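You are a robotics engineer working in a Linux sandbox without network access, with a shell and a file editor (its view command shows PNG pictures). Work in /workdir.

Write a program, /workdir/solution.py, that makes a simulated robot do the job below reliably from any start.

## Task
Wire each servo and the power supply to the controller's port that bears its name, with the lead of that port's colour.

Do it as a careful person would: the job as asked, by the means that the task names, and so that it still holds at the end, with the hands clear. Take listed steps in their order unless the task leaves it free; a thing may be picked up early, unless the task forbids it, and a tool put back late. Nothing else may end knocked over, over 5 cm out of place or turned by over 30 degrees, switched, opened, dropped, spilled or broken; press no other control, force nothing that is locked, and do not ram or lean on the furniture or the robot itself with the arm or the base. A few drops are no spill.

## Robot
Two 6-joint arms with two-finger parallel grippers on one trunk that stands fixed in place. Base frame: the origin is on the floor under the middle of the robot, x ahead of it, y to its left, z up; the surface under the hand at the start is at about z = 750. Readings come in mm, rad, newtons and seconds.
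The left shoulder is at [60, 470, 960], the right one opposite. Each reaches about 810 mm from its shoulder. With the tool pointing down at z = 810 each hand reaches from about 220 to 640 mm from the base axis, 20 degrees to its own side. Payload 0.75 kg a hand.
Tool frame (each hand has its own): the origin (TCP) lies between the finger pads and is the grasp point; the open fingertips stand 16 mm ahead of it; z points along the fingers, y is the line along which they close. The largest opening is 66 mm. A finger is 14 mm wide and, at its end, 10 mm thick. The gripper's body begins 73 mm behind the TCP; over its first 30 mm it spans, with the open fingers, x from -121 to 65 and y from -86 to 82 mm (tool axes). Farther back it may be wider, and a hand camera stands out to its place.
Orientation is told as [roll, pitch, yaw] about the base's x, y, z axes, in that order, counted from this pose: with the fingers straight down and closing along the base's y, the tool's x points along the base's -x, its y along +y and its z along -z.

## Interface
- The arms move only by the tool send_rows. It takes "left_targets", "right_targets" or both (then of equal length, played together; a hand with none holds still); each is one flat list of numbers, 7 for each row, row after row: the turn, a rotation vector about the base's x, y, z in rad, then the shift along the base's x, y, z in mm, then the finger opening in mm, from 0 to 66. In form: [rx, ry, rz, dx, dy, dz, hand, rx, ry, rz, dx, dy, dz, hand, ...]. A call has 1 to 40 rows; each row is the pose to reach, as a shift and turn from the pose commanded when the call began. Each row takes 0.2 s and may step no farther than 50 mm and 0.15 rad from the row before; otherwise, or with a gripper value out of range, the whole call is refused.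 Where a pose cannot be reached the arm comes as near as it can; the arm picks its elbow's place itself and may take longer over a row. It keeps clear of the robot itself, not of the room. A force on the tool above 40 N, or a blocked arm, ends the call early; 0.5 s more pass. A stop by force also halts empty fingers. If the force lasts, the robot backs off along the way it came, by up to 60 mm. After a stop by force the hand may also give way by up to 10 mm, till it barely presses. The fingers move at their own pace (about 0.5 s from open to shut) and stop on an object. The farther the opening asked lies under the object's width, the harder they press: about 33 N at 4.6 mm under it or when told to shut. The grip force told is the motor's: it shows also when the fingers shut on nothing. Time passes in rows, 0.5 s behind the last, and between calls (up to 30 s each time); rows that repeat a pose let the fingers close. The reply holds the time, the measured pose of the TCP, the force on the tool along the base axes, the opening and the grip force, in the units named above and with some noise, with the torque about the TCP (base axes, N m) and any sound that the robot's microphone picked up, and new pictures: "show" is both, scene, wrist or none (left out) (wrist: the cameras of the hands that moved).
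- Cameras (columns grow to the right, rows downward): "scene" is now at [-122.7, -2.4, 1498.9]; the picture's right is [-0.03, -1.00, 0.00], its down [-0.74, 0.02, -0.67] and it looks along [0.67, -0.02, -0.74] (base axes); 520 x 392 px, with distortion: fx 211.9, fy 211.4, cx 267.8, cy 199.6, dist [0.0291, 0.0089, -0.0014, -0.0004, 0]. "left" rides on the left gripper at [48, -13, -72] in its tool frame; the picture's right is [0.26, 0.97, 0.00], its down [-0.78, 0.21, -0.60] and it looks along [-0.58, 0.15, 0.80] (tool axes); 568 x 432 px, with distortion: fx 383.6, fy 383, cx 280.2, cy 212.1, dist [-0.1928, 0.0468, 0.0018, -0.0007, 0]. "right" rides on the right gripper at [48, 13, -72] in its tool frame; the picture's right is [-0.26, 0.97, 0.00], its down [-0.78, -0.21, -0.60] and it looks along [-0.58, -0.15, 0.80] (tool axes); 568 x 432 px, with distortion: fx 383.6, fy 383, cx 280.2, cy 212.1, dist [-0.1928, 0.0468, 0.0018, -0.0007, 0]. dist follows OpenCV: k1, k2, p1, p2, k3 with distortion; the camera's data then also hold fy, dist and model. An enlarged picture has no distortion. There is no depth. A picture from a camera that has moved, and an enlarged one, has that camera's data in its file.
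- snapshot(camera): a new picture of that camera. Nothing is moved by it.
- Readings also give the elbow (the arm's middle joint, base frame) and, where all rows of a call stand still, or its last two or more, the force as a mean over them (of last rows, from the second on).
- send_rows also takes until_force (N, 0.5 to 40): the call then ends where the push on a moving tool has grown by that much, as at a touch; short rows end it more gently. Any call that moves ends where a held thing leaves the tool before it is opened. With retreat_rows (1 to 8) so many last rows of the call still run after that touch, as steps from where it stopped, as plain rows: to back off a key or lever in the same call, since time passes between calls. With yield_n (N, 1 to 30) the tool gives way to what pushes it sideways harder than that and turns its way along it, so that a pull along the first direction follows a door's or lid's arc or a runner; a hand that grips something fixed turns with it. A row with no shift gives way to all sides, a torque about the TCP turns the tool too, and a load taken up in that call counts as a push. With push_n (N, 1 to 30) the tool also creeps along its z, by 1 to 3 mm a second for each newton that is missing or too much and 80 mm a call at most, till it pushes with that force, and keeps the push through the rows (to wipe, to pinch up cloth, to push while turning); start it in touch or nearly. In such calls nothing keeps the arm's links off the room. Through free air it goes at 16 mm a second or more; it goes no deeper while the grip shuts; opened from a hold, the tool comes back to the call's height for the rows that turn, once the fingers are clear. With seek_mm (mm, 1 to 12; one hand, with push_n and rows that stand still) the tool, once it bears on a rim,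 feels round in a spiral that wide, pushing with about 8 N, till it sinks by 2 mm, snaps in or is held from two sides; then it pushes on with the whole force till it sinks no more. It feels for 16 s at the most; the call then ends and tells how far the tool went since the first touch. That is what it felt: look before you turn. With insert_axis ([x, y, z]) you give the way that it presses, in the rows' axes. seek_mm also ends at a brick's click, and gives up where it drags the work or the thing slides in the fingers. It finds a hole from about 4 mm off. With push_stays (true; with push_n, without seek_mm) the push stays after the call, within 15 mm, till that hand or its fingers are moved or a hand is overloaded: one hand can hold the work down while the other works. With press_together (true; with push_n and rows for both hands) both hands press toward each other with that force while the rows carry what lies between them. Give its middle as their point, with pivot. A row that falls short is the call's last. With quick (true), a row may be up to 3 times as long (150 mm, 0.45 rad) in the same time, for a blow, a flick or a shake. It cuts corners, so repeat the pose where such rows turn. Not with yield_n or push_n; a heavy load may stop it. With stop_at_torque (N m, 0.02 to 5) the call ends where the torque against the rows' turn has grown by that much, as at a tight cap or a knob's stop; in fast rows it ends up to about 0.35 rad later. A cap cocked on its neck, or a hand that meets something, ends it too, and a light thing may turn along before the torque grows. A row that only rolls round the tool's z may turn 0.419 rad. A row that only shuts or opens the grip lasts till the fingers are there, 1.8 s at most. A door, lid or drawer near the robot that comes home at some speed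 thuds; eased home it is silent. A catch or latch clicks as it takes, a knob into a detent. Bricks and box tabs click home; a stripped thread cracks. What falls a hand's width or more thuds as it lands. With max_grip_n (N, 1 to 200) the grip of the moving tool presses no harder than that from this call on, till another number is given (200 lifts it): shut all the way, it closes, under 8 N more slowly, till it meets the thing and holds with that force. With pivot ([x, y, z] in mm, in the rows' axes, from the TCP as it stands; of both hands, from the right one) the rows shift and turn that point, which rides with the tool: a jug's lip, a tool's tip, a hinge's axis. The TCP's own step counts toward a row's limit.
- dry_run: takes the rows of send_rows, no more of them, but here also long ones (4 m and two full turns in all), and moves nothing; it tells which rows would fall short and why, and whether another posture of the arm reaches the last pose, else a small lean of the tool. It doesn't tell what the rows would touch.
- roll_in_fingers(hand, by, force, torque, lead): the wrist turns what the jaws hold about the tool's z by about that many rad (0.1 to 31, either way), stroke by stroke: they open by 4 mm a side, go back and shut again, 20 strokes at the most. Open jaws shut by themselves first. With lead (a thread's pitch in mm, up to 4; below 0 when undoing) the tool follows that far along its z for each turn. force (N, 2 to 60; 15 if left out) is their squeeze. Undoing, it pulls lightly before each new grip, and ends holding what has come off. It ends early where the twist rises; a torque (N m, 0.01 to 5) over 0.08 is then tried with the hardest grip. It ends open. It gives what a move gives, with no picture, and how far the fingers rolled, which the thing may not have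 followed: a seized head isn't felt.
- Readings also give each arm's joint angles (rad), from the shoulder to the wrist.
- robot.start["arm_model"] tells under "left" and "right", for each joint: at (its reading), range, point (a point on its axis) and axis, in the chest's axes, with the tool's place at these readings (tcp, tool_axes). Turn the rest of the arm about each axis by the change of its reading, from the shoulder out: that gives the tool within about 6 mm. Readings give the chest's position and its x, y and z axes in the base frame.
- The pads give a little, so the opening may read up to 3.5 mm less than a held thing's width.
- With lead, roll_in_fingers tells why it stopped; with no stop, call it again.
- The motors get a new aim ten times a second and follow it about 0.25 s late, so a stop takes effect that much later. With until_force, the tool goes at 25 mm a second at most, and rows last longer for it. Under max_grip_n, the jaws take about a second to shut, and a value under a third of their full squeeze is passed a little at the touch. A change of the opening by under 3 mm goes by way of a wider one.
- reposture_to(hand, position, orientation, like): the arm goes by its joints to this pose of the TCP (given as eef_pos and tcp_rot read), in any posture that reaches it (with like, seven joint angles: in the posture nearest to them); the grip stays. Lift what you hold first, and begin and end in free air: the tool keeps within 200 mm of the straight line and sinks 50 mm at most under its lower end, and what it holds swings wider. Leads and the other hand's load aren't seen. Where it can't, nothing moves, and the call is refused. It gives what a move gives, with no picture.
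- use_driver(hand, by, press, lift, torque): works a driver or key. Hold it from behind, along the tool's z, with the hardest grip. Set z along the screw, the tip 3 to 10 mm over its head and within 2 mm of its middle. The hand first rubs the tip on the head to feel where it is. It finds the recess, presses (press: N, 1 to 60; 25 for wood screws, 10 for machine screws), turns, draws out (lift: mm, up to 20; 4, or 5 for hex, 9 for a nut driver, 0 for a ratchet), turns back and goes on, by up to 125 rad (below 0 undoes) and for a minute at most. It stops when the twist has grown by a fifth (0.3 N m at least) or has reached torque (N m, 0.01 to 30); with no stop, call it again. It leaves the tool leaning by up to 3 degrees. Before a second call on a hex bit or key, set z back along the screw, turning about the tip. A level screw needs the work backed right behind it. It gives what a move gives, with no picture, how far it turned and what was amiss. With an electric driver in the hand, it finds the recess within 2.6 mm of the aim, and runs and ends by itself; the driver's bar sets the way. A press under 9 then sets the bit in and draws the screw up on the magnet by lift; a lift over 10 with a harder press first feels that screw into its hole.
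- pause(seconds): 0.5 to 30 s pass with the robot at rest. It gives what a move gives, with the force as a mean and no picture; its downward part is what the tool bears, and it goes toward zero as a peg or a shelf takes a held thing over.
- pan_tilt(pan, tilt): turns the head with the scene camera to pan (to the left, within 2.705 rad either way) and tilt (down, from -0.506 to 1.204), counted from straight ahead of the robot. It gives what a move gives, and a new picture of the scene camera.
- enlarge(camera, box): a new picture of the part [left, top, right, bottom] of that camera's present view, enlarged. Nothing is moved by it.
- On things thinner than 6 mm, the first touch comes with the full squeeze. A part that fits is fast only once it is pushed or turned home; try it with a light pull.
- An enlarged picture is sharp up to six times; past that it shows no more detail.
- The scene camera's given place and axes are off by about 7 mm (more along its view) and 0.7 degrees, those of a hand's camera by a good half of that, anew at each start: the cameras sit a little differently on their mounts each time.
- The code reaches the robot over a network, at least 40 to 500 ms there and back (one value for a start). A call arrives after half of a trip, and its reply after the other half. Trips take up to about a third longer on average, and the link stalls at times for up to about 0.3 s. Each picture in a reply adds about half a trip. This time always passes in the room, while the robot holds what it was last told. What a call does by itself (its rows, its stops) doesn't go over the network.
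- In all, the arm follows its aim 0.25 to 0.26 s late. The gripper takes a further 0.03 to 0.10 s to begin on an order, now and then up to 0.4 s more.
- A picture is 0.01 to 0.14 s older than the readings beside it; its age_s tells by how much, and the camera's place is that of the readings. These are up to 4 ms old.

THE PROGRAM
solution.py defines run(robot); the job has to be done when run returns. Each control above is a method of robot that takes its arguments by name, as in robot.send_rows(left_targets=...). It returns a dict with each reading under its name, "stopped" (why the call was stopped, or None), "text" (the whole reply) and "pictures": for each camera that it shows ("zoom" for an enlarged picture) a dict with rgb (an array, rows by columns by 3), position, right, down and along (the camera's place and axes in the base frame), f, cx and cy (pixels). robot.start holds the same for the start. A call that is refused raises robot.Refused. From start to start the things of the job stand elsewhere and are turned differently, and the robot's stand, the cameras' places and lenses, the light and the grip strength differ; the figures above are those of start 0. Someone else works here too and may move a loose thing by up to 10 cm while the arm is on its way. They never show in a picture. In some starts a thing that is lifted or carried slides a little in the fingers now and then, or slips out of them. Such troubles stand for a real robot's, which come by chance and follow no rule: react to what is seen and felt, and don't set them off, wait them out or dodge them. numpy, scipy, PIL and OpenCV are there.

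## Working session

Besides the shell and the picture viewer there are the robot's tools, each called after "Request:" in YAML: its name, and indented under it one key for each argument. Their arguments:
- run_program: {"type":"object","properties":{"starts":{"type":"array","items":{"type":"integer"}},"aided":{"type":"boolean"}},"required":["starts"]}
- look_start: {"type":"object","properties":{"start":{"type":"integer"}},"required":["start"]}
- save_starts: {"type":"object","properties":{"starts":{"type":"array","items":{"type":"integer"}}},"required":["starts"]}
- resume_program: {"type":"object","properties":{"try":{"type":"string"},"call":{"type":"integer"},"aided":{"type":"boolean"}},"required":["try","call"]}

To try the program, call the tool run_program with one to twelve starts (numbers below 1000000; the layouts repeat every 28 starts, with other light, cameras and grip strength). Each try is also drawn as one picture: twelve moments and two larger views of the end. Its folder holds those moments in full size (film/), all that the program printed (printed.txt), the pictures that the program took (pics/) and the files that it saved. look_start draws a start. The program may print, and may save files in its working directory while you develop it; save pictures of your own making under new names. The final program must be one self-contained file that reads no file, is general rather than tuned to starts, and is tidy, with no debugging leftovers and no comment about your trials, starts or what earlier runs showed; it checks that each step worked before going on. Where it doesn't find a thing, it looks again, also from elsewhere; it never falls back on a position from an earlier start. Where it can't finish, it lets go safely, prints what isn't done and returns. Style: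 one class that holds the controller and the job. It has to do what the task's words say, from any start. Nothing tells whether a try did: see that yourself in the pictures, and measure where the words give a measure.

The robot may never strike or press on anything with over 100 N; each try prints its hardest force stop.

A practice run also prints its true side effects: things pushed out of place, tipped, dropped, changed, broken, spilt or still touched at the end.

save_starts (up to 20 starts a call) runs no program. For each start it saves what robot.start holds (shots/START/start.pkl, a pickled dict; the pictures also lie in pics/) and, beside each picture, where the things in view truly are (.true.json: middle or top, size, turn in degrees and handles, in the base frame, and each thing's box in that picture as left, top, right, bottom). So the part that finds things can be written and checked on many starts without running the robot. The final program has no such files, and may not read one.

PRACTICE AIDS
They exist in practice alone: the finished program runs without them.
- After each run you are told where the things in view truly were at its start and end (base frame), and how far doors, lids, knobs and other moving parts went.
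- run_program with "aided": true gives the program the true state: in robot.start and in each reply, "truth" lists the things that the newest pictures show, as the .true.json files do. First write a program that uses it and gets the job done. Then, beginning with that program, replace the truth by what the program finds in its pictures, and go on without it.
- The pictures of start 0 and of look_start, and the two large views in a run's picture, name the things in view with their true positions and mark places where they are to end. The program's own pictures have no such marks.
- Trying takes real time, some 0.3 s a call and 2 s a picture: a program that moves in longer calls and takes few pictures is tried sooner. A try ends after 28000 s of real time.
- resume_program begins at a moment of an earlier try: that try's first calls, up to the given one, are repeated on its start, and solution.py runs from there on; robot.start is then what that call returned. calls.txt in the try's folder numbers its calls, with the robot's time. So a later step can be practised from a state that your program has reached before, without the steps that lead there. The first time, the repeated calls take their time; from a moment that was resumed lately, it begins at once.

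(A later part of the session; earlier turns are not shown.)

View /workdir/view/m.png

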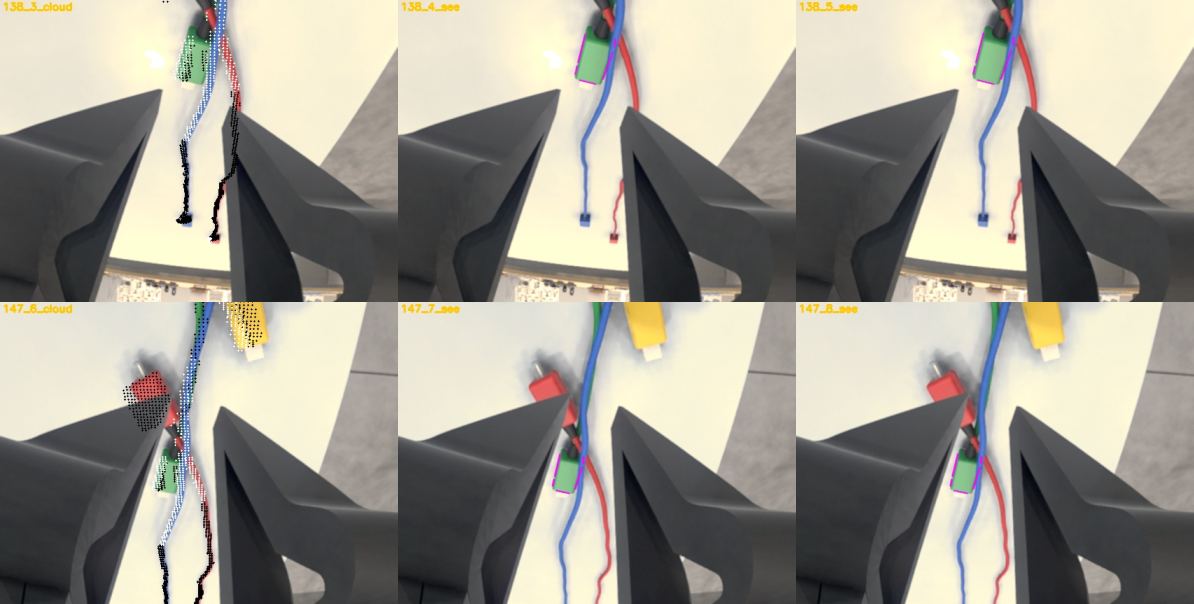

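```bash
cd /workdir; ls; wc -l dev/*.py; cat dev/p1_geometry.py
```

```text
dev
dev_v1
dev_v2
pics
runs
shots
solution.py
start0
tools
view
   32 dev/base.py
   42 dev/devlog.py
  385 dev/p1_geometry.py
  196 dev/p2_scene.py
  178 dev/p3_arm.py
  695 dev/p4_job.py
 1528 total
"""Wire the servos and the power supply to the controller's ports of the same names.

All lengths are in mm and all poses are 4 x 4 matrices. The work is done in the rail's frame: its
origin is on the table under the middle of the controller's front, x points into the sockets, y to
the left and z up. A plug's frame is in the middle of its body, with x toward its nose.
"""
from functools import cache
from itertools import permutations, product
from types import SimpleNamespace as Record

import cv2
import numpy as np
from scipy.linalg import block_diag
from scipy.ndimage import gaussian_filter1d, maximum_filter1d
from scipy.spatial import ConvexHull
from scipy.spatial.transform import Rotation

HANDS = {"left": 1, "right": -1}
HUES = {"red": 358.0, "yellow": 47.0, "green": 135.0, "blue": 222.0}
X, Y, Z = np.eye(3)
TOOL_DOWN = np.diag([-1.0, 1.0, -1.0])
TABLE_Z = 750.0

# The parts.
PORT_PITCH = 42.0
PORT_LABEL, DEVICE_LABEL, LABEL_HEIGHT = 39.25, 46.25, 15.35
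SOCKET_Z, LABEL_Z, TOP_Z, HORN_Z = 46.2, 70.4, 84.3, 98.0
TOP_LABEL_X, PLATE_X, PLATE_Z, HORN_X, RAIL_DEPTH = 10.7, -7.0, 9.0, 18.0, 75.0
SLOT_RIM, ROUND_RIM, ROUND_HOLE = (5.43, 3.32), 3.55, 3.2
BODY, BODY_ROUNDING = np.array([15.0, 8.0, 6.5]), 2.3
NOSE, SLEEVE, CABLE_LENGTH, CABLE_THICKNESS, DROOP_LENGTH = 8.5, 10.0, 425.0, 4.5, 165.0
SEATED_X = -14.6
LEAD_LENGTH = CABLE_LENGTH + 2 * (BODY[0] + SLEEVE)
ROLLS = (0, 90, 30, -30, 60, -60)

# The arm, and the hand in the tool's frame.
ARM_LENGTH, WRIST_LENGTH = 606.0, 199.8
CAMERA_MOUNT = np.array([48.2, -12.7, -72.6])
TIP_Z, TIP_HALF_WIDTH = 16.0, 4.84

# The work space.
TABLE_XS, TABLE_YS = np.arange(-320.0, 70), np.arange(-500.0, 960)
TABLE_FRONT, TABLE_RIGHT = -215.0, -385.0
LANES, TRAIL = (-160.0, -115.0, -70.0), 400.0
CARRY_Z, SAFE_Z, HOVER = 78.0, 145.0, 58.0
RESTS = {"left": (260, 800, TABLE_Z + 260), "right": (300, -460, TABLE_Z + 260)}
BASE_FRONT, BASE_TOP = 170.0, 840.0
PLUG_PITCHES, MOVE_PITCHES, MOST_LEAN = (13, 18, 23, 28, 33), (-12, 0, 11, 22, 33), np.radians(48)
TOUCH_FORCE, MOST_STEPS = 8.0, 40


def unit(v):
    return v / np.linalg.norm(v, axis=-1, keepdims=True)


def turn(vector):
    return Rotation.from_rotvec(vector).as_matrix()


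def pose(rotation=None, position=(0, 0, 0)):
    result = np.eye(4)
    result[:3, :3] = np.eye(3) if rotation is None else rotation
    result[:3, 3] = position
    return result


def inverse(frame):
    return pose(frame[:3, :3].T, -frame[:3, :3].T @ frame[:3, 3])


def carry(frame, points):
    """Points given in a frame, or in each of a stack of frames, as seen from outside it."""
    origin = frame[:3, 3] if frame.ndim == 2 else frame[:, None, :3, 3]
    return np.asarray(points) @ frame[..., :3, :3].swapaxes(-1, -2) + origin


def shifted(frame, shift):
    return pose(frame[:3, :3], frame[:3, 3] + shift)


def nudged(frame, twist):
    """A frame turned about its origin by twist[:3] and shifted by twist[3:], in outer axes."""
    return pose(turn(twist[:3]) @ frame[:3, :3], frame[:3, 3] + twist[3:])


def twist_between(start, end):
    rotation = Rotation.from_matrix(end[:3, :3] @ start[:3, :3].T).as_rotvec()
    return np.r_[rotation, end[:3, 3] - start[:3, 3]]


def heading(frame):
    return np.arctan2(frame[1, 0], frame[0, 0])


def roll_of(frame):
    return np.arctan2(frame[2, 1], frame[2, 2])


def rolled(frame, angle):
    return frame @ pose(turn(angle * X))


def spread(degrees, millimetres):
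    """Standard deviations of a twist."""
    return np.r_[np.radians(np.broadcast_to(degrees, 3)), np.broadcast_to(millimetres, 3)]


def easing(count):
    """A column of shares of a move that comes to rest very gently, as the joints then stop in the same place."""
    time = np.arange(1, count + 1)[:, None] / count
    return 1 - (1 - time) ** 3 * (1 + 3 * time)


def box_corners(low, high):
    return np.array(list(product(*zip(low, high))), float)


def hidden(eye, points, solids):
    """Which points lie behind one of the convex solids, each given by its corners."""
    result = np.zeros(len(points), bool)
    for corners in solids:
        planes = ConvexHull(corners).equations
        outside = planes[:, :3] @ eye + planes[:, 3]
        rate = (points - eye) @ planes[:, :3].T
        crossing = -outside / np.where(np.abs(rate) < 1e-9, 1e-9, rate)
        enter = np.where(rate < 0, crossing, 0).max(1)
        leave = np.where(rate >= 0, crossing, 1).min(1)
        result |= enter < leave
    return result


def finger_solids(opening, margin=0.0):
    """The corners of both fingers in the tool's frame."""
    corners = []
    for z, front, back, inner, outer in ((TIP_Z, -TIP_HALF_WIDTH, TIP_HALF_WIDTH, 0, 2.6),
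                                         (-42, -26, 26, 5.5, 30), (-58, -32, 26, 7, 31)):
        corners += product((front - margin, back + margin),
                           (opening / 2 + inner - margin, opening / 2 + outer + margin), [z + margin])
    return [np.array(corners) * [1, side, 1] for side in (1, -1)]


@cache
def hand_points(opening):
    """Points on the outline of the fingers, their slide and the camera, in the tool's frame."""
    solids = finger_solids(opening) + [box_corners((-34, -86, -103), (30, 86, -73)),
                                       box_corners((33, -28, -90), (66, 28, -60)),
                                       box_corners((-124, -25, -150), (-70, 25, -100))]
    share = np.linspace(0, 1, 9)[:, None, None, None]
    return np.unique(np.concatenate([(s[:, None] * share + s[None] * (1 - share)).reshape(-1, 3)
                                     for s in solids]).round(1), axis=0)


# Pictures. A view holds a white-balanced picture, its lens and the camera's pose.

def make_view(picture):
    rgb = picture["rgb"].astype(np.float32)
    sample = rgb[::3, ::3].reshape(-1, 3)
    sample = sample[(sample.max(1) < 250) & (sample.min(1) > 35) & (sample.min(1) > 0.55 * sample.max(1))]
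    if len(sample) > 50:
        rgb = np.minimum(rgb / np.median(sample / sample.mean(1, keepdims=True), axis=0), 255)
        rgb[picture["rgb"].min(2) > 235] = 255
    axes = Rotation.from_matrix(np.array([picture["right"], picture["down"], picture["along"]]).T)
    return Record(rgb=rgb.astype(np.float32), pose=pose(axes.as_matrix(), picture["position"]),
                  focal=np.array([picture["f"], picture.get("fy", picture["f"])]),
                  centre=np.array([picture["cx"], picture["cy"]]),
                  dist=np.array(picture.get("dist", np.zeros(5)), float))


def seen_from(view, camera):
    return Record(**{**vars(view), "pose": camera})


def project(view, points):
    """Pixels of points; those behind the camera or far to its side come out as -1000."""
    x, y, depth = np.tensordot(view.pose[:3, :3], np.asarray(points) - view.pose[:3, 3], (0, -1))
    x, y = x / np.maximum(depth, 1e-3), y / np.maximum(depth, 1e-3)
    r2 = x * x + y * y
    if view.dist.any():
        k1, k2, p1, p2, k3 = view.dist
        radial = 1 + r2 * (k1 + r2 * (k2 + r2 * k3))
        x, y = x * radial + 2 * p1 * x * y + p2 * (r2 + 2 * x * x), y * radial + p1 * (r2 + 2 * y * y) + 2 * p2 * x * y
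    return np.stack([np.where(r2 < 3, bent * focal + centre, -1000.0)
                     for bent, focal, centre in zip((x, y), view.focal, view.centre)], -1)


def in_picture(view, pixels, border=0):
    size = np.array(view.rgb.shape[1::-1]) - 1
    return ((pixels >= border) & (pixels <= size - border)).all(-1)


def sample(image, pixels, smooth=cv2.INTER_LINEAR):
    """Values of an image at a two-dimensional array of pixels."""
    return cv2.remap(image, pixels.astype(np.float32), None, smooth, borderMode=cv2.BORDER_REPLICATE)


def mosaic(views, points):
    """The colours at a grid of points, each from the view that has it most in its middle."""
    result = np.zeros(points.shape, np.float32)
    best = np.full(points.shape[:2], 1.0)
    for view in views:
        pixels = project(view, points)
        off_middle = np.abs(pixels / (np.array(view.rgb.shape[1::-1]) - 1) * 2 - 1).max(-1)
        better = off_middle < best
        result[better], best[better] = sample(view.rgb, pixels, cv2.INTER_CUBIC)[better], off_middle[better]
    return np.clip(result, 0, 255)


def grid(first, second, axes=(X, Y), origin=(0, 0, 0)):
    return np.asarray(origin) + first[:, None, None] * axes[0] + second[None, :, None] * axes[1]


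def colour_masks(rgb):
    hue, saturation, value = cv2.split(cv2.cvtColor(rgb, cv2.COLOR_RGB2HSV))
    vivid = (saturation > 0.33) & (saturation * value > 32)
    return {name: vivid & (np.abs((hue - middle + 180) % 360 - 180) < (23 if middle % 358 < 90 else 35))
            for name, middle in HUES.items()}


def tint(colour):
    """Weights of the three channels that respond to a colour and not to grey."""
    rgb = cv2.cvtColor(np.float32([[[HUES[colour], 1, 1]]]), cv2.COLOR_HSV2RGB)[0, 0]
    return unit(rgb - rgb.mean())


GREY = np.ones(3) / np.sqrt(3)


# Outlines. A row holds a point of an edge, its direction, the way to its brighter side, the
# weights of the channels in which it is brighter, and 1 if it is a thin bright line instead.

def edge(start, end, inward, weights, spacing=2.0, line=0):
    start, end = np.asarray(start, float), np.asarray(end, float)
    count = max(3, int(np.linalg.norm(end - start) / spacing))
    points = start + np.linspace(0.1, 0.9, count)[:, None] * (end - start)
    return np.c_[points, np.tile(np.r_[unit(end - start), inward, weights, line], (count, 1))]


def rectangle(middle, half_u, half_v, weights, spacing=2.0, line=0):
    return np.vstack([edge(middle + u - v, middle + u + v, -unit(u), weights, spacing, line)
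                      for u, v in ((half_u, half_v), (-half_u, half_v), (half_v, half_u), (-half_v, half_u))])


def socket_outline(socket):
    middle = np.array([0, socket.y, SOCKET_Z])
    if not socket.round:
        return rectangle(middle, SLOT_RIM[0] * Y, SLOT_RIM[1] * Z, GREY, 0.8, not socket.pale)
    angles = np.linspace(0, 2 * np.pi, 28, endpoint=False)[:, None]
    outward = np.cos(angles) * Y + np.sin(angles) * Z
    radius = ROUND_HOLE if socket.pale else ROUND_RIM
    return np.c_[middle + radius * outward, np.cross(X, outward), outward,
                 np.tile(np.r_[GREY, not socket.pale], (len(angles), 1))]


def label_outline(socket, with_top=True):
    half_width = (PORT_LABEL if socket.port else DEVICE_LABEL) / 2 * Y
    weights = tint(socket.colour) if socket.port else GREY
    front = rectangle(np.array([0, socket.y, LABEL_Z]), half_width, LABEL_HEIGHT / 2 * Z, weights)
    top = rectangle(np.array([TOP_LABEL_X, socket.y, TOP_Z]), half_width, LABEL_HEIGHT / 2 * X, weights)
    return np.vstack([front, top]) if with_top else front


def finger_outline(opening):
    rows = []
    for side in (1, -1):
        mirror, gap = np.array([1, side, 1]), opening / 2 * Y
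        for start, end, inward, spacing in (
                ((TIP_HALF_WIDTH, 0.08, TIP_Z), (-TIP_HALF_WIDTH, 0.08, TIP_Z), Y, 0.8),
                ((-TIP_HALF_WIDTH, 0.08, TIP_Z), (-17.68, 3.65, -20), Y, 2.5),
                ((TIP_HALF_WIDTH, 2.55, TIP_Z), (10.42, 13.22, -10), unit(-X - 0.3 * Y), 2.0)):
            rows.append(edge((start + gap) * mirror, (end + gap) * mirror, inward * mirror, -GREY, spacing))
    return np.vstack(rows)


def plug_outline(eye, colour):
    """The contour of a plug's body as seen from a point of its own frame."""
    core, rows = BODY - BODY_ROUNDING, []
    for along, (a, b) in enumerate(((1, 2), (0, 2), (0, 1))):
        for sign_a, sign_b in product((1, -1), repeat=2):
            if (sign_a * eye[a] > BODY[a]) != (sign_b * eye[b] > BODY[b]):
                middle, half = np.zeros(3), np.eye(3)[along] * core[along]
                middle[[a, b]] = sign_a * core[a], sign_b * core[b]
                outward = unit(np.cross(half, middle - eye))
                outward *= np.sign(outward @ middle)
                middle += BODY_ROUNDING * outward
                rows.append(edge(middle - half, middle + half, -outward, tint(colour), 1.0))
    rows = np.vstack(rows)
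    sleeve = box_corners((-BODY[0] - SLEEVE - 20, -4.5, -4.5), (-BODY[0], 4.5, 4.5))
    return rows[~hidden(eye, rows[:, :3], [sleeve])]


def contrast(view, outline, frames, width):
    """How well an outline, at each of the frames, parts the bright from the dark."""
    points = outline[:, :3] + np.array([width, -width])[:, None, None] * outline[:, 6:9]
    pixels = project(view, carry(frames, points[:, None]))
    steps = ((sample(view.rgb, pixels[0]) - sample(view.rgb, pixels[1])) * outline[:, 9:12]).sum(-1)
    return (np.clip(steps, -45, 45) * in_picture(view, pixels).all(0)).mean(1)


def search(view, outline, frame, sigma, width, seed=0):
    """The pose near a frame at which an outline fits best, by sampling ever more narrowly."""
    outline = outline[outline[:, 12] == 0]
    outline = outline[::1 + len(outline) // 250]
    random, mean, covariance = np.random.default_rng(seed), np.zeros(6), np.eye(6)
    pivot = carry(frame, outline[:, :3].mean(0))
    for shrink in np.linspace(1, 0.4, 9):
        draws = random.multivariate_normal(mean, covariance, 1200)
        frames = np.tile(np.eye(4), (len(draws), 1, 1))
        turns = turn(draws[:, :3] * sigma[:3])
        frames[:, :3, :3] = turns @ frame[:3, :3]
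        frames[:, :3, 3] = turns @ (frame[:3, 3] - pivot) + pivot + draws[:, 3:] * sigma[3:]
        scores = contrast(view, outline, frames, width * shrink) - 0.08 * (draws ** 2).sum(1)
        order = np.argsort(-scores)[:30]
        mean, covariance = draws[order].mean(0), 1.3 * np.cov(draws[order].T) + 1e-3 * np.eye(6)
    return frames[order[0]]


def measure_edges(view, outline, frame, reach):
    """Where the picture has an outline's edges, looking up to reach mm to either side of them."""
    points = carry(frame, outline[:, :3])
    pixels = project(view, points)
    along = project(view, points + 0.1 * outline[:, 3:6] @ frame[:3, :3].T) - pixels
    along /= np.linalg.norm(along, axis=1, keepdims=True) + 1e-9
    normal = along[:, ::-1] * [-1, 1]
    scale = 10 * ((project(view, points + 0.1 * outline[:, 6:9] @ frame[:3, :3].T) - pixels) * normal).sum(1)
    normal, scale = normal * np.sign(scale)[:, None], np.abs(scale)
    line = outline[:, 12] > 0
    usable = in_picture(view, pixels, 4) & (scale > np.where(line, 1.0, 0.4))
    if not usable.any():
        return None
    pixel_scale = np.median(scale[usable])
    blur = max(0.7, 0.15 * pixel_scale)
    span = max(2.0, reach * pixel_scale)
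    offsets = np.arange(-span - 4 * blur, span + 4 * blur, blur / 3)
    strip = pixels[:, None] + offsets[None, :, None] * normal[:, None]
    colours = sum(sample(view.rgb, strip + k * blur * along[:, None], cv2.INTER_CUBIC) for k in (-1.5, 0, 1.5))
    profile = (colours * outline[:, None, 9:12]).sum(-1) / 3
    response = np.where(line[:, None], -50 * gaussian_filter1d(profile, 5, order=2, truncate=7),
                        7.5 * gaussian_filter1d(profile, 3, order=1))
    peaks = (response == maximum_filter1d(response, 5)) & (np.abs(offsets) <= span)
    rows = np.arange(len(outline))
    ranked = peaks * response * np.exp(-(offsets / span) ** 2)
    at = np.clip(ranked.argmax(1), 1, len(offsets) - 2)
    before, peak, after = (response[rows, at + k] for k in (-1, 0, 1))
    offset = offsets[at] + blur / 6 * (before - after) / np.minimum(before - 2 * peak + after, -1e-6)
    found = usable & peaks[rows, at] & (peak > 9)
    return Record(points=outline[found, :3], pixels=(pixels + offset[:, None] * normal)[found],
                  normal=normal[found], scale=pixel_scale, usable=usable.sum())


def fit(views, outline_of, frame, sigma, reach, guess=None):
    """Refine a thing's pose on its edges; outline_of(view, pose) gives those that can be seen.

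    The pose is expected within sigma of the frame. The result holds the pose, the information
    that the pictures give on it, and the number and share of the edge points that agree with it.
    """
    prior, current = np.diag(sigma ** -2.0), frame if guess is None else guess
    result = Record(pose=current, information=np.zeros((6, 6)), count=0, share=0.0)
    probes = np.diag(spread(0.01, 0.01))
    for reach in reach * np.array([1, 0.8, 0.55, 0.35, 0.25, 0.25]):
        seen = [(view, outline_of(view, current)) for view in views]
        seen = [(view, measure_edges(view, outline, current, max(reach, 0.6))) for view, outline in seen if len(outline)]
        seen = [(view, edges) for view, edges in seen if edges and len(edges.points)]
        if not seen:
            return result

        def misses(trial):
            return np.concatenate([((project(view, carry(trial, edges.points)) - edges.pixels) * edges.normal).sum(1)
                                   for view, edges in seen])

        scale = np.concatenate([np.full(len(edges.points), edges.scale) for _, edges in seen])
        noise = np.maximum(0.5, 0.15 * scale)
        tolerance = np.maximum(noise, 0.3 * reach * scale)
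        miss = misses(current)
        slopes = np.array([(misses(nudged(current, probe)) - miss) / probe.sum() for probe in probes]).T
        offset, step = twist_between(frame, current), np.zeros(6)
        for _ in range(8):
            agreement = 1 / (1 + ((miss + slopes @ step) / tolerance) ** 2) ** 2
            weights = agreement / (2 * noise) ** 2
            information = slopes.T @ (slopes * weights[:, None])
            step = -np.linalg.solve(information + prior, slopes.T @ (weights * miss) + prior @ offset)
        current = nudged(current, step)
        count = int((np.abs(miss + slopes @ step) < 2 * noise).sum())
        result = Record(pose=current, information=information, count=count,
                        share=count / sum(edges.usable for _, edges in seen))
    return result
```

```bash
cd /workdir; cat dev/p2_scene.py
```

```text
from p1_geometry import *  # dev
from devlog import log, show  # dev


# Finding the parts in pictures.

def find_controller(views):
    """The rail's pose in the base frame and the controller's ports, by their two rows of coloured labels."""
    step, best = 1.5, (0.35, None, None)
    xs, ys = np.arange(280, 740, step), np.arange(-450, 450, step)
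    places = (np.arange(len(HUES)) - 1.5) * PORT_PITCH
    for yaw in np.radians(np.arange(-24, 25, 4)):
        table = pose(turn(yaw * Z), TABLE_Z * Z)
        rows = [colour_masks(mosaic(views, carry(table, grid(xs, ys, origin=origin))))
                for origin in ((TOP_LABEL_X, 0, TOP_Z), (0, 0, LABEL_Z))]
        cover = {colour: cv2.blur(sum(np.float32(row[colour]) for row in rows) / 2, (27, 9)) for colour in HUES}
        for order in permutations(HUES):
            score = sum(np.roll(cover[colour], -round(y / step), 1) for colour, y in zip(order, places)) / len(HUES)
            i, j = np.unravel_index(score.argmax(), score.shape)
            if score[i, j] > best[0]:
                best = score[i, j], table @ pose(None, (xs[i], ys[j], 0)), order
    if best[1] is None:
        return None, []
    return best[1], [Record(y=y, colour=colour, port=True, round=False, pale=False, taken=False, short=None)
                     for colour, y in zip(best[2], places)]


def find_devices(views, ports):
    """For each port the socket of the device that bears its name, by matching the lettering of the labels."""
    step = 0.4
    ys, origin = np.arange(-480, 480, step), np.array([TOP_LABEL_X, 0, TOP_Z])
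    band = mosaic(views, grid(np.arange(-12, 12, step), ys, origin=origin)).mean(-1)
    across, along = np.arange(-6.6, 6.7, step), np.arange(-22, 22.1, step)
    ys = ys[len(along) // 2:len(ys) - len(along) // 2]
    matches = []
    for port in ports:
        likeness = []
        for tall, wide in product((1.0, 1.08, 1.16), (1.12, 1.18)):
            label = mosaic(views, grid(across / tall, along / wide, origin=origin + port.y * Y))
            paper = np.median(label[[1, 2, -3, -2]].reshape(-1, 3), axis=0)
            ink = np.linalg.norm(label - paper, axis=-1).astype(np.float32)
            likeness.append(cv2.matchTemplate(-band, ink, cv2.TM_CCOEFF_NORMED).max(0))
        matches.append(np.max(likeness, 0) * (np.abs(ys) > 2.6 * PORT_PITCH))
    matches, devices = np.array(matches), []
    for _ in ports:
        name, at = np.unravel_index(matches.argmax(), matches.shape)
        if matches[name, at] < 0.55:
            return []
        face = mosaic(views, grid(np.arange(-18.0, 18), np.arange(22.0, 56), (Y, Z), ys[at] * Y))
        devices.append(Record(y=ys[at], colour=ports[name].colour, port=False, round=False, pale=False,
                              taken=False, short=None, shade=np.median(face)))
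        matches[name], matches[:, np.abs(ys - ys[at]) < DEVICE_LABEL] = 0, 0
    supply = max(devices, key=lambda device: device.shade)
    supply.pale = True
    for socket in devices + ports:
        socket.round = socket.colour == supply.colour
    return devices


def rail_outline(sockets, solids=(), origin=(0, 0, 0)):
    """A function for fit that gives the edges of sockets and labels that the solids leave in sight."""
    def outline_of(view, frame):
        eye = carry(inverse(frame), view.pose[:3, 3]) + origin
        rows = [label_outline(socket, eye[2] - TOP_Z > 0.29 * (TOP_LABEL_X - eye[0])) for socket in sockets]
        rows = np.vstack(rows + [socket_outline(socket) for socket in sockets if not socket.taken])
        rows[:, :3] -= origin
        points = carry(frame, rows[:, :3])
        return rows[in_picture(view, project(view, points)) & ~hidden(view.pose[:3, 3], points, solids)]
    return outline_of


def body_outline(colour, solids=()):
    """A function for fit that gives a plug's contour, less what is behind the solids."""
    def outline_of(view, frame):
        rows = plug_outline(carry(inverse(frame), view.pose[:3, 3]), colour)
        return rows[~hidden(view.pose[:3, 3], carry(frame, rows[:, :3]), solids)]
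    return outline_of


def best_view(views, point):
    return min(views, key=lambda view: np.abs(project(view, point) / view.rgb.shape[1::-1] - 0.5).max())


def socket_pose(socket, short=0.0):
    """The pose of a plug that is so far short of being home."""
    return pose(None, (SEATED_X - short, socket.y, SOCKET_Z))


def track(view, outline_of, frame, sigma, reach, tries=1):
    """Search for a thing near a frame and fit its pose, afresh till it fits well or the tries are used up."""
    outline, fits = outline_of(view, frame), []
    while len(fits) < tries and not any(found.share > 0.85 for found in fits):
        guess = search(view, outline, frame, sigma, 1.4 * reach, len(fits)) if (outline[:, 12] == 0).sum() > 20 else frame
        fits.append(fit([view], outline_of, frame, sigma, reach, guess))
    return max(fits, key=lambda found: found.share * found.count)


def track_plug(view, colour, frame, sigma, rolls, solids=()):
    """Fit a plug near a frame, rolling it by each of these degrees until it fits well."""
    best = None
    for roll in np.radians(rolls):
        found = track(view, body_outline(colour, solids), rolled(frame, roll), sigma, 1.5)
        found.share *= found.count > 20
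        if best is None or found.share > best.share + 0.05:
            best = found
        if best.share > 0.9:
            break
    return best


def shortfall(view, socket):
    """How far a plug in a socket is short of being home; None for an empty socket."""
    points = carry(socket_pose(socket), grid(np.linspace(-13, 7, 9), np.linspace(-4, 4, 5), origin=BODY[2] * Z))
    if colour_masks(sample(view.rgb, project(view, points)))[socket.colour].mean() < 0.7:
        return None
    found = track_plug(view, socket.colour, socket_pose(socket, 1.0), spread((2, 1.5, 4), (3, 1.5, 0.2)),
                       ROLLS if socket.round else (0,))
    log("  home", socket.colour, socket.y, found.pose[:3, 3] - socket_pose(socket)[:3, 3], found.count, round(found.share, 2))  # dev
    nose = carry(found.pose, BODY[0] * X) - carry(socket_pose(socket), BODY[0] * X)
    return -nose[0] if found.share > 0.5 and abs(nose[1]) < 3 else None


def find_plugs(views, colours, xs, ys):
    """What may be plugs of some colours within a part of the table, the likeliest first; xs and ys step by 1 mm."""
    masks, plugs = colour_masks(mosaic(views, grid(xs, ys, origin=BODY[2] * Z))), []
    for colour in colours:
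        mask = np.float32(masks[colour])
        density = cv2.GaussianBlur(mask, None, 5) * (cv2.blur(mask, (45, 45)) < 0.7)
        for _ in range(12):
            i, j = np.unravel_index(density.argmax(), density.shape)
            if density[i, j] > 0.5:
                middle = np.array([xs[i], ys[j], BODY[2]])
                plugs.append(orient_plug(best_view(views, middle), colour, middle))
                cv2.circle(density, (int(j), int(i)), 26, 0, -1)
    return sorted(plugs, key=lambda plug: -plug.score)


def orient_plug(view, colour, middle):
    """Turn a plug about a place till its body, its dark sleeve and its pale nose match the picture."""
    offsets = np.array([pose(None, offset) for offset in product((-8, -4, 0, 4, 8), (-3, 0, 3), [0])])
    frames = np.concatenate([pose(turn(yaw * Z), middle) @ offsets for yaw in np.radians(np.arange(0, 360, 7.5))])

    def colours(*ranges):
        return sample(view.rgb, project(view, carry(frames, list(product(*ranges)))))

    def coloured(*ranges, covered=0.0):
        return sum(mask.mean(1) * (1 if name == colour else covered) for name, mask in colour_masks(colours(*ranges)).items())

    body = coloured(np.linspace(-13, 13, 7), (-5.5, 0, 5.5), (-4, 5), covered=0.6)
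    beside = coloured(np.linspace(-12, 12, 7), (-15, 15), [0])
    sleeve, nose = (colours(side * np.linspace(19, 23, 5), (-1, 0, 1), [1]).max(-1).mean(1) for side in (-1, 1))
    cable = coloured(np.linspace(-36, -28, 4), (-2, 0, 2), [-1]) - coloured(np.linspace(20, 30, 4), (-2, 0, 2), [0])
    score = 2 * body - beside + 0.5 * cable + np.minimum(0.7, (nose - sleeve) / np.median(view.rgb[::4, ::4].max(-1)))
    return Record(colour=colour, pose=frames[score.argmax()], score=score.max(), view=view)


def find_leads(views):
    """For each colour the points of the table that its lead hides from the head."""
    points = grid(TABLE_XS[::2], TABLE_YS[::2], origin=CABLE_THICKNESS / 2 * Z)
    return {colour: points[mask] for colour, mask in colour_masks(mosaic(views, points)).items()}


def raise_lead(eye, flat, colour, sockets, second=None):
    """Points on a lead. Their height comes from a second view, or else from how a cable droops from a socket."""
    heights = np.arange(CABLE_THICKNESS / 2, 62, 2.5)
    rays = eye + (flat - eye)[:, None] * ((heights - eye[2]) / (heights[0] - eye[2]))[:, None]
    ends = np.array([(SEATED_X - BODY[0] - SLEEVE, s.y) for s in sockets if s.colour == colour and s.taken]).reshape(-1, 2)
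    share = np.linalg.norm(rays[:, :, None, :2] - ends, axis=-1).min(-1, initial=DROOP_LENGTH) / DROOP_LENGTH
    cost = np.abs(heights - SOCKET_Z * (1 - share ** 2 * (3 - 2 * share))) / 40
    if second and len(flat):
        pixels, mask = project(second, rays), colour_masks(second.rgb)[colour]
        off = sample(cv2.distanceTransform(np.uint8(~mask), cv2.DIST_L2, 3), pixels)
        unseen = ~in_picture(second, pixels) | hidden(second.pose[:3, 3], rays.reshape(-1, 3), second.fingers).reshape(off.shape)
        near = np.exp(-((flat[:, None] - flat) ** 2).sum(-1) / 10 ** 2)
        cost += near @ np.where(unseen, 0.6, np.minimum(off / 12, 1.2)) / near.sum(1, keepdims=True)
    points = rays[np.arange(len(rays)), cost.argmin(1)]
    return points[points[:, 0] < 30]


def cable_pieces(plug, points, count):
    """Poses along the cable that leaves a plug's pose, about 10 mm apart and heading toward the plug."""
    place, bearing, pieces = carry(plug, (-BODY[0] - SLEEVE, 0, 0)), heading(plug) + np.pi, []
    for _ in range(count):
        turns = np.radians(np.arange(-45, 46, 5))
        ways = np.c_[np.cos(bearing + turns), np.sin(bearing + turns)]
        probes = place[:2] + ways[:, None] * np.array([6, 10, 14, 20, 26])[:, None]
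        nearness = np.exp(-((probes[:, :, None] - points[:, :2]) ** 2).sum(-1) / 10).sum(-1) @ (1, 1, 1, 0.4, 0.3)
        best = (nearness * np.cos(turns)).argmax()
        if nearness[best] < 0.3:
            break
        bearing, place = bearing + turns[best], np.r_[probes[best, 1], place[2]]
        near = points[np.linalg.norm(points[:, :2] - place[:2], axis=1) < 4]
        if len(near):
            place = near.mean(0)
            pieces.append(pose(turn((bearing + np.pi) * Z), place))
    return pieces
```

```bash
cd /workdir; cat dev/p3_arm.py; cat dev/devlog.py; cat tools/build.py
```

```text
from p2_scene import *  # dev


# The arms. Their readings are off the true pose by an error that depends on the posture; it is
# learnt, as a Gaussian process, from pictures of the rail.

def arm_lines(shoulder, tool):
    """A point on each joint's axis and the axis itself, for a tool pose reached with the elbow up."""
    wrist = tool[:3, 3] - WRIST_LENGTH * tool[:3, 2]
    span = wrist - shoulder
    across, fold = unit(np.cross(Z, span)), min(1.0, np.linalg.norm(span) / ARM_LENGTH)
    forearm = fold * unit(span) + np.sqrt(1 - fold ** 2) * np.cross(across, unit(span))
    return (np.array([shoulder, shoulder, wrist - ARM_LENGTH / 2 * forearm, wrist, wrist, wrist]),
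            np.array([Z, across, across, forearm, unit(np.cross(forearm, tool[:3, 2])), tool[:3, 2]]))


def stretch(shoulder, tool):
    """Up to 0 while an arm is well bent, 1 where it is nearly straight."""
    return (np.linalg.norm(tool[:3, 3] - WRIST_LENGTH * tool[:3, 2] - shoulder, axis=-1) - 545) / 42


def strain(shoulder, tool):
    """0 for a tool pose that an arm reaches with ease, over 1 for one that it should not try."""
    _, across, _, forearm, hinge, fingers = arm_lines(shoulder, tool)[1]
    bend = np.arccos(forearm @ fingers)
    swing = np.arctan2(-tool[0, 1], tool[1, 1]) - np.arctan2(-across[0], across[1])
    roll = np.arctan2(-hinge @ tool[:3, 0], hinge @ tool[:3, 1])
    roll = swing + (roll - swing + np.pi) % (2 * np.pi) - np.pi
    return max(0.0, stretch(shoulder, tool), (0.65 - bend) / 0.3, (bend - 1.85) / 0.2, (abs(roll) - 2.6) / 0.3)


def posture_of(shoulder, tool):
    """A posture's place among others, and the tool's twists from likely joint offsets, sag and misplacements."""
    tcp, (points, axes) = tool[:3, 3], arm_lines(shoulder, tool)
    joints = np.r_[axes.T, np.cross(axes, tcp - points).T] * np.radians(1.5)
    levers = np.cross(axes, tcp - 100 * tool[:3, 2] - points)[:, 2] / [400, 400, 300, 100, 100, 100]
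    rail = np.block([[np.eye(3), np.zeros((3, 3))], [np.cross(np.eye(3), tcp).T, np.eye(3)]])
    camera = np.kron(np.eye(2), tool[:3, :3])
    return Record(place=np.r_[tcp / 250, tool[:3, :3].ravel()],
                  causes=np.c_[joints, joints * levers, rail * spread((0.3, 0.3, 0.5), (8, 10, 2)), camera * spread(0.4, 3)])


def kinship(first, second):
    """The covariance of the errors in two lists of postures."""
    apart = np.array([a.place for a in first])[:, None] - np.array([b.place for b in second])
    return (np.vstack([a.causes for a in first]) @ np.vstack([b.causes for b in second]).T
            + np.kron(np.exp(-(apart ** 2).sum(-1)), np.diag(spread(0.3, 1.0) ** 2)))


def expected_error(posture, lessons):
    """The error in a posture and its standard deviation; lessons are postures with a measured error."""
    own = kinship([posture], [posture])
    if not lessons:
        return np.zeros(6), np.sqrt(np.diag(own))
    link = kinship(lessons, [posture])
    gain = np.linalg.solve(kinship(lessons, lessons) + block_diag(*(lesson.noise for lesson in lessons)), link).T
    return gain @ np.concatenate([lesson.error for lesson in lessons]), np.sqrt(np.diag(own - gain @ link))


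# Grips.

def gripping(pitch, lean=0.0, skew=0.0, along=2.0):
    """The tool's pose in a plug's frame. Angles are in degrees; with pitch the fingers point toward the nose."""
    rotation = Rotation.from_euler("ZXY", (skew, lean, -pitch), degrees=True).as_matrix() @ TOOL_DOWN
    return pose(rotation, turn(np.radians(skew) * Z) @ (along, 0, -3.2) - TIP_Z * rotation[:, 2])


@cache
def grips(pitches):
    """Ways to take a plug. A skewed grip turns the plug as it shuts; a high one stays above other cables."""
    result = []
    placings = [(0, along) for along in (1, -3, -7, 6)] + [(skew, 0) for skew in (15, -15, 30, -30, 45, -45)]
    for pitch, lean, (skew, along), high in product(pitches, (0, 8, -8), placings, (False, True)):
        angle = np.radians(abs(skew))
        result.append(Record(pose=gripping(pitch, lean, skew, along), settled=gripping(pitch, 0, 0, along),
                             floor=CABLE_THICKNESS + 0.5 if high else 0.8,
                             opening=(2 * BODY[1] + 14 * np.sin(angle)) / np.cos(angle) + 9,
                             par=(pitch, lean, skew, along, high),  # dev
                             cost=abs(pitch - 18) / 40 + abs(lean) / 10 + (skew / 35) ** 2 + abs(skew) / 100
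                             + abs(along - 1) / 15 + 0.8 * high))
    return result


@cache
def pinches():
    """Ways to take a piece of cable."""
    return [Record(pose=shifted(gripping(pitch, 0, skew, 0), -3 * Z), floor=-0.4, opening=18 + abs(skew) / 4,
                   par=(pitch, 0, skew, "pinch"),  # dev
                   cost=abs(pitch) / 40 + (skew / 50) ** 2)
            for pitch, skew in product((0, 15, -15, 30), (0, 25, -25, 50, -50))]


def tool_for(place, grip):
    """The tool's pose for a grip on a thing, raised if need be to keep the hand above the grip's floor."""
    tool = place @ grip.pose
    return shifted(tool, max(0.0, grip.floor - carry(tool, hand_points(round(grip.opening)))[:, 2].min()) * Z)


def on_its_side(plug):
    return abs(plug[2, 1]) > abs(plug[2, 2])


def upright(plug, tilt=1.0):
    """A plug's pose, rolled so that z is its most upward axis, with a share of its tilt if that is marked."""
    level = pose(turn(heading(plug) * Z), plug[:3, 3])
    twist = twist_between(level, rolled(plug, -np.pi / 2 * round(roll_of(plug) / (np.pi / 2))))
    return nudged(level, tilt * twist) if np.linalg.norm(twist[:3]) > np.radians(7) else level


def squared(plug):
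    """A plug's pose in the tool's frame once the fingers have shut on two of its sides."""
    nose = unit(plug[:3, 0] * (1, 0, 1))
    flat = pose(np.c_[nose, Y, np.cross(nose, Y)], plug[:3, 3] * (1, 0, 1))
    return rolled(flat, np.pi / 2 * round(roll_in_fingers(plug) / (np.pi / 2)))


def roll_in_fingers(plug):
    """The roll of a plug, given in the tool's frame, while the fingers shut along a level line."""
    return np.arctan2(-plug[1, 2], plug[1, 1])


def fitting_roll(plug, socket):
    """The roll nearest to that of a held plug with which it goes into a socket."""
    return roll_in_fingers(plug) if socket.round else np.pi * round(roll_in_fingers(plug) / np.pi)


def drawn_back(tool, distance):
    return shifted(tool, -distance * tool[:3, 2])


def obstacles(sockets):
    """The low and high corners of the rail's plate, what stands on it, and the plugs in the sockets."""
    ends = [socket.y for socket in sockets]
    boxes = [((PLATE_X, min(ends) - 65, 0), (RAIL_DEPTH, max(ends) + 65, PLATE_Z))]
    for socket in sockets:
        half = 52 if socket.pale else 29
        boxes.append(((0, socket.y - half, 0), (RAIL_DEPTH, socket.y + half, TOP_Z)))
        if not (socket.port or socket.pale):
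            boxes.append(((HORN_X, socket.y - 16, 0), (RAIL_DEPTH, socket.y + 16, HORN_Z)))
        if socket.taken:
            boxes.append(((-60, socket.y - BODY[1], SOCKET_Z - 8), (0, socket.y + BODY[1], SOCKET_Z + BODY[2])))
    return np.array(boxes).transpose(1, 0, 2)


def clearance(tool, opening, boxes):
    """How far the hand stays from the boxes."""
    points = carry(tool, hand_points(round(opening)))
    points = points[(points[:, 2] < HORN_Z + 10) & (points[:, 0] > -70), None]
    boxes = boxes[:, (boxes[0, :, 1] < tool[1, 3] + 130) & (boxes[1, :, 1] > tool[1, 3] - 130)]
    return np.sqrt(((points - np.clip(points, *boxes)) ** 2).sum(-1).min(initial=100.0))


def crowding(tool, grip, points):
    """How much of the leads is where the fingers come down and shut; raised cable counts for more."""
    x, y, z = carry(inverse(tool), points).T
    behind, slack = np.maximum(TIP_Z - z, 0), 1.5 + points[:, 2] / 6
    met = ((np.abs(x) < TIP_HALF_WIDTH + 0.3 * behind + slack) & (np.abs(y) < grip.opening / 2 + 0.47 * behind + slack)
           & (points[:, 2] + CABLE_THICKNESS / 2 > grip.floor))
    return (points[met, 2] + 8).sum() / 80


def exposure(spots, points):
    """How badly a plug would lie at each spot: near cables, near the rail or near the table's edges."""
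    near = np.exp(-((spots[:, None, :2] - points[:, :2]) ** 2).sum(-1) / 26 ** 2) @ (points[:, 2] + 6) / 300
    return (near + np.interp(spots[:, 0], (-300, TABLE_FRONT + 45, -130, -75, 100), (25, 1, 0, 0, 15))
            + np.maximum(0, TABLE_RIGHT + 95 - spots[:, 1]) / 15)


def pulls(plug, piece, points):
    """Ways along the table to draw a plug by a piece of its cable, and the cost of each."""
    bearings = heading(piece) + np.radians(np.arange(90, 271, 15))
    ways = np.concatenate([np.c_[np.cos(bearings), np.sin(bearings), 0 * bearings] * length for length in (35, 55, 80, 110)])
    tail, lengths = (plug[:3, 3] - piece[:3, 3]) * (1, 1, 0), np.linalg.norm(ways, axis=1)
    spots = piece[:3, 3] + ways + unit(tail - ways) * np.linalg.norm(tail)
    raised = points[points[:, 2] > piece[2, 3] + 7, :2] - piece[:2, 3]
    nearest = np.clip(ways[:, :2] @ raised.T / lengths[:, None] ** 2, 0, 1)[..., None] * ways[:, None, :2]
    in_the_way = (np.linalg.norm(nearest - raised, axis=-1) < 20).sum(1) / 2
    return ways, exposure(spots, points) + in_the_way + lengths / 150 + np.maximum(0, 30 - np.linalg.norm(spots - plug[:3, 3], axis=1)) / 8
import numpy as np, cv2, pickle, os, time
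np.set_printoptions(precision=1,suppress=True,linewidth=200)
S=dict(n=0,calls=0,t0=time.time())
def log(*a):
    a=[round(float(x),2) if isinstance(x,(float,np.floating)) else x for x in a]
    print('[%d]'%S['calls'],*a,file=open('out.txt','a'))
def show(tag,view,pts=None):
    im=(255*(np.clip(view.rgb[...,::-1],0,255)/255)**.8).astype(np.uint8).copy()
    if pts is not None and len(pts):
        from p1_geometry import project
        for u in project(view,pts): cv2.circle(im,(int(u[0]*16),int(u[1]*16)),9,(255,0,255),-1,cv2.LINE_AA,4)
    name='%03d_%d_%s'%(S['calls'],S['n']%10,tag); S['n']+=1
    cv2.putText(im,name,(3,14),0,.5,(0,200,255),2)
    os.makedirs('dbg',exist_ok=True); cv2.imwrite('dbg/'+name+'.jpg',im)
class Recorder:
    """Logs every call, so that a run can be replayed offline."""
    def __init__(s,r):
        s._r=r; s.start=dict(r.start)
        if 'arm_model' not in s.start or len(s.start.get('pictures',{}))<3:
            s.start={**pickle.load(open('/workdir/shots/0/start.pkl','rb')),**r.pause(seconds=.5)}
            s.start['pictures']={c:r.snapshot(camera=c)['pictures'][c] for c in ('scene','left','right')}
        pass; s.Refused=getattr(r,'Refused',Exception); s._f=open('calls.pkl','wb'); pickle.dump(('start',{},s.start),s._f)
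    def __getattr__(s,k):
        def f(**kw):
            r=getattr(s._r,k)(**kw); S['calls']+=1
            pickle.dump((k,kw,r),s._f); s._f.flush(); return r
        return f
def notes(r):
    import re
    return ' | '.join(l for l in r['text'].split('\n') if not re.match(r'(clock|left_|right_|chest|head|left joints|right joints|stops so far)',l)).replace('the commanded pose is now the measured one','')
K=np.array([57.3,57.3,57.3,1,1,1])
def angles(P):
    from scipy.spatial.transform import Rotation
    return np.degrees(Rotation.from_matrix(P[:3,:3]).as_euler('xyz'))

def show_cloud(tag,view,leads):
    from types import SimpleNamespace as R
    from p1_geometry import project
    rgb=view.rgb.copy()
    for P in leads.values():
        for u,z in zip(project(view,P),P[:,2]): cv2.circle(rgb,(int(u[0]),int(u[1])),1,(0,0,0) if z<6 else (255,255,255) if z<20 else (255,0,255),-1)
    show(tag,R(rgb=rgb))
"""build.py [final]: concatenates dev/p*.py into solution.py; 'final' strips the lines marked '# dev'."""
import glob,sys,re
final=len(sys.argv)>1
out=[]
for f in sorted(glob.glob('/workdir/dev/p[0-9]*.py')):
    for line in open(f).read().splitlines():
        if line.endswith('# dev') and (final or re.match(r'from (p\d|devlog)',line)): continue
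        out.append(line)
s='\n'.join(out)+'\n'
s=re.sub(r'\n{4,}','\n\n\n',s)
if not final: s=s.replace('\nHANDS =',"\nimport sys; sys.path.insert(0,'/workdir/dev')\nfrom devlog import log, show, show_cloud, Recorder, notes, K, angles\nHANDS =",1)
open('/workdir/solution.py','w').write(s); compile(s,'s','exec'); print(len(s.splitlines()),'lines')
```

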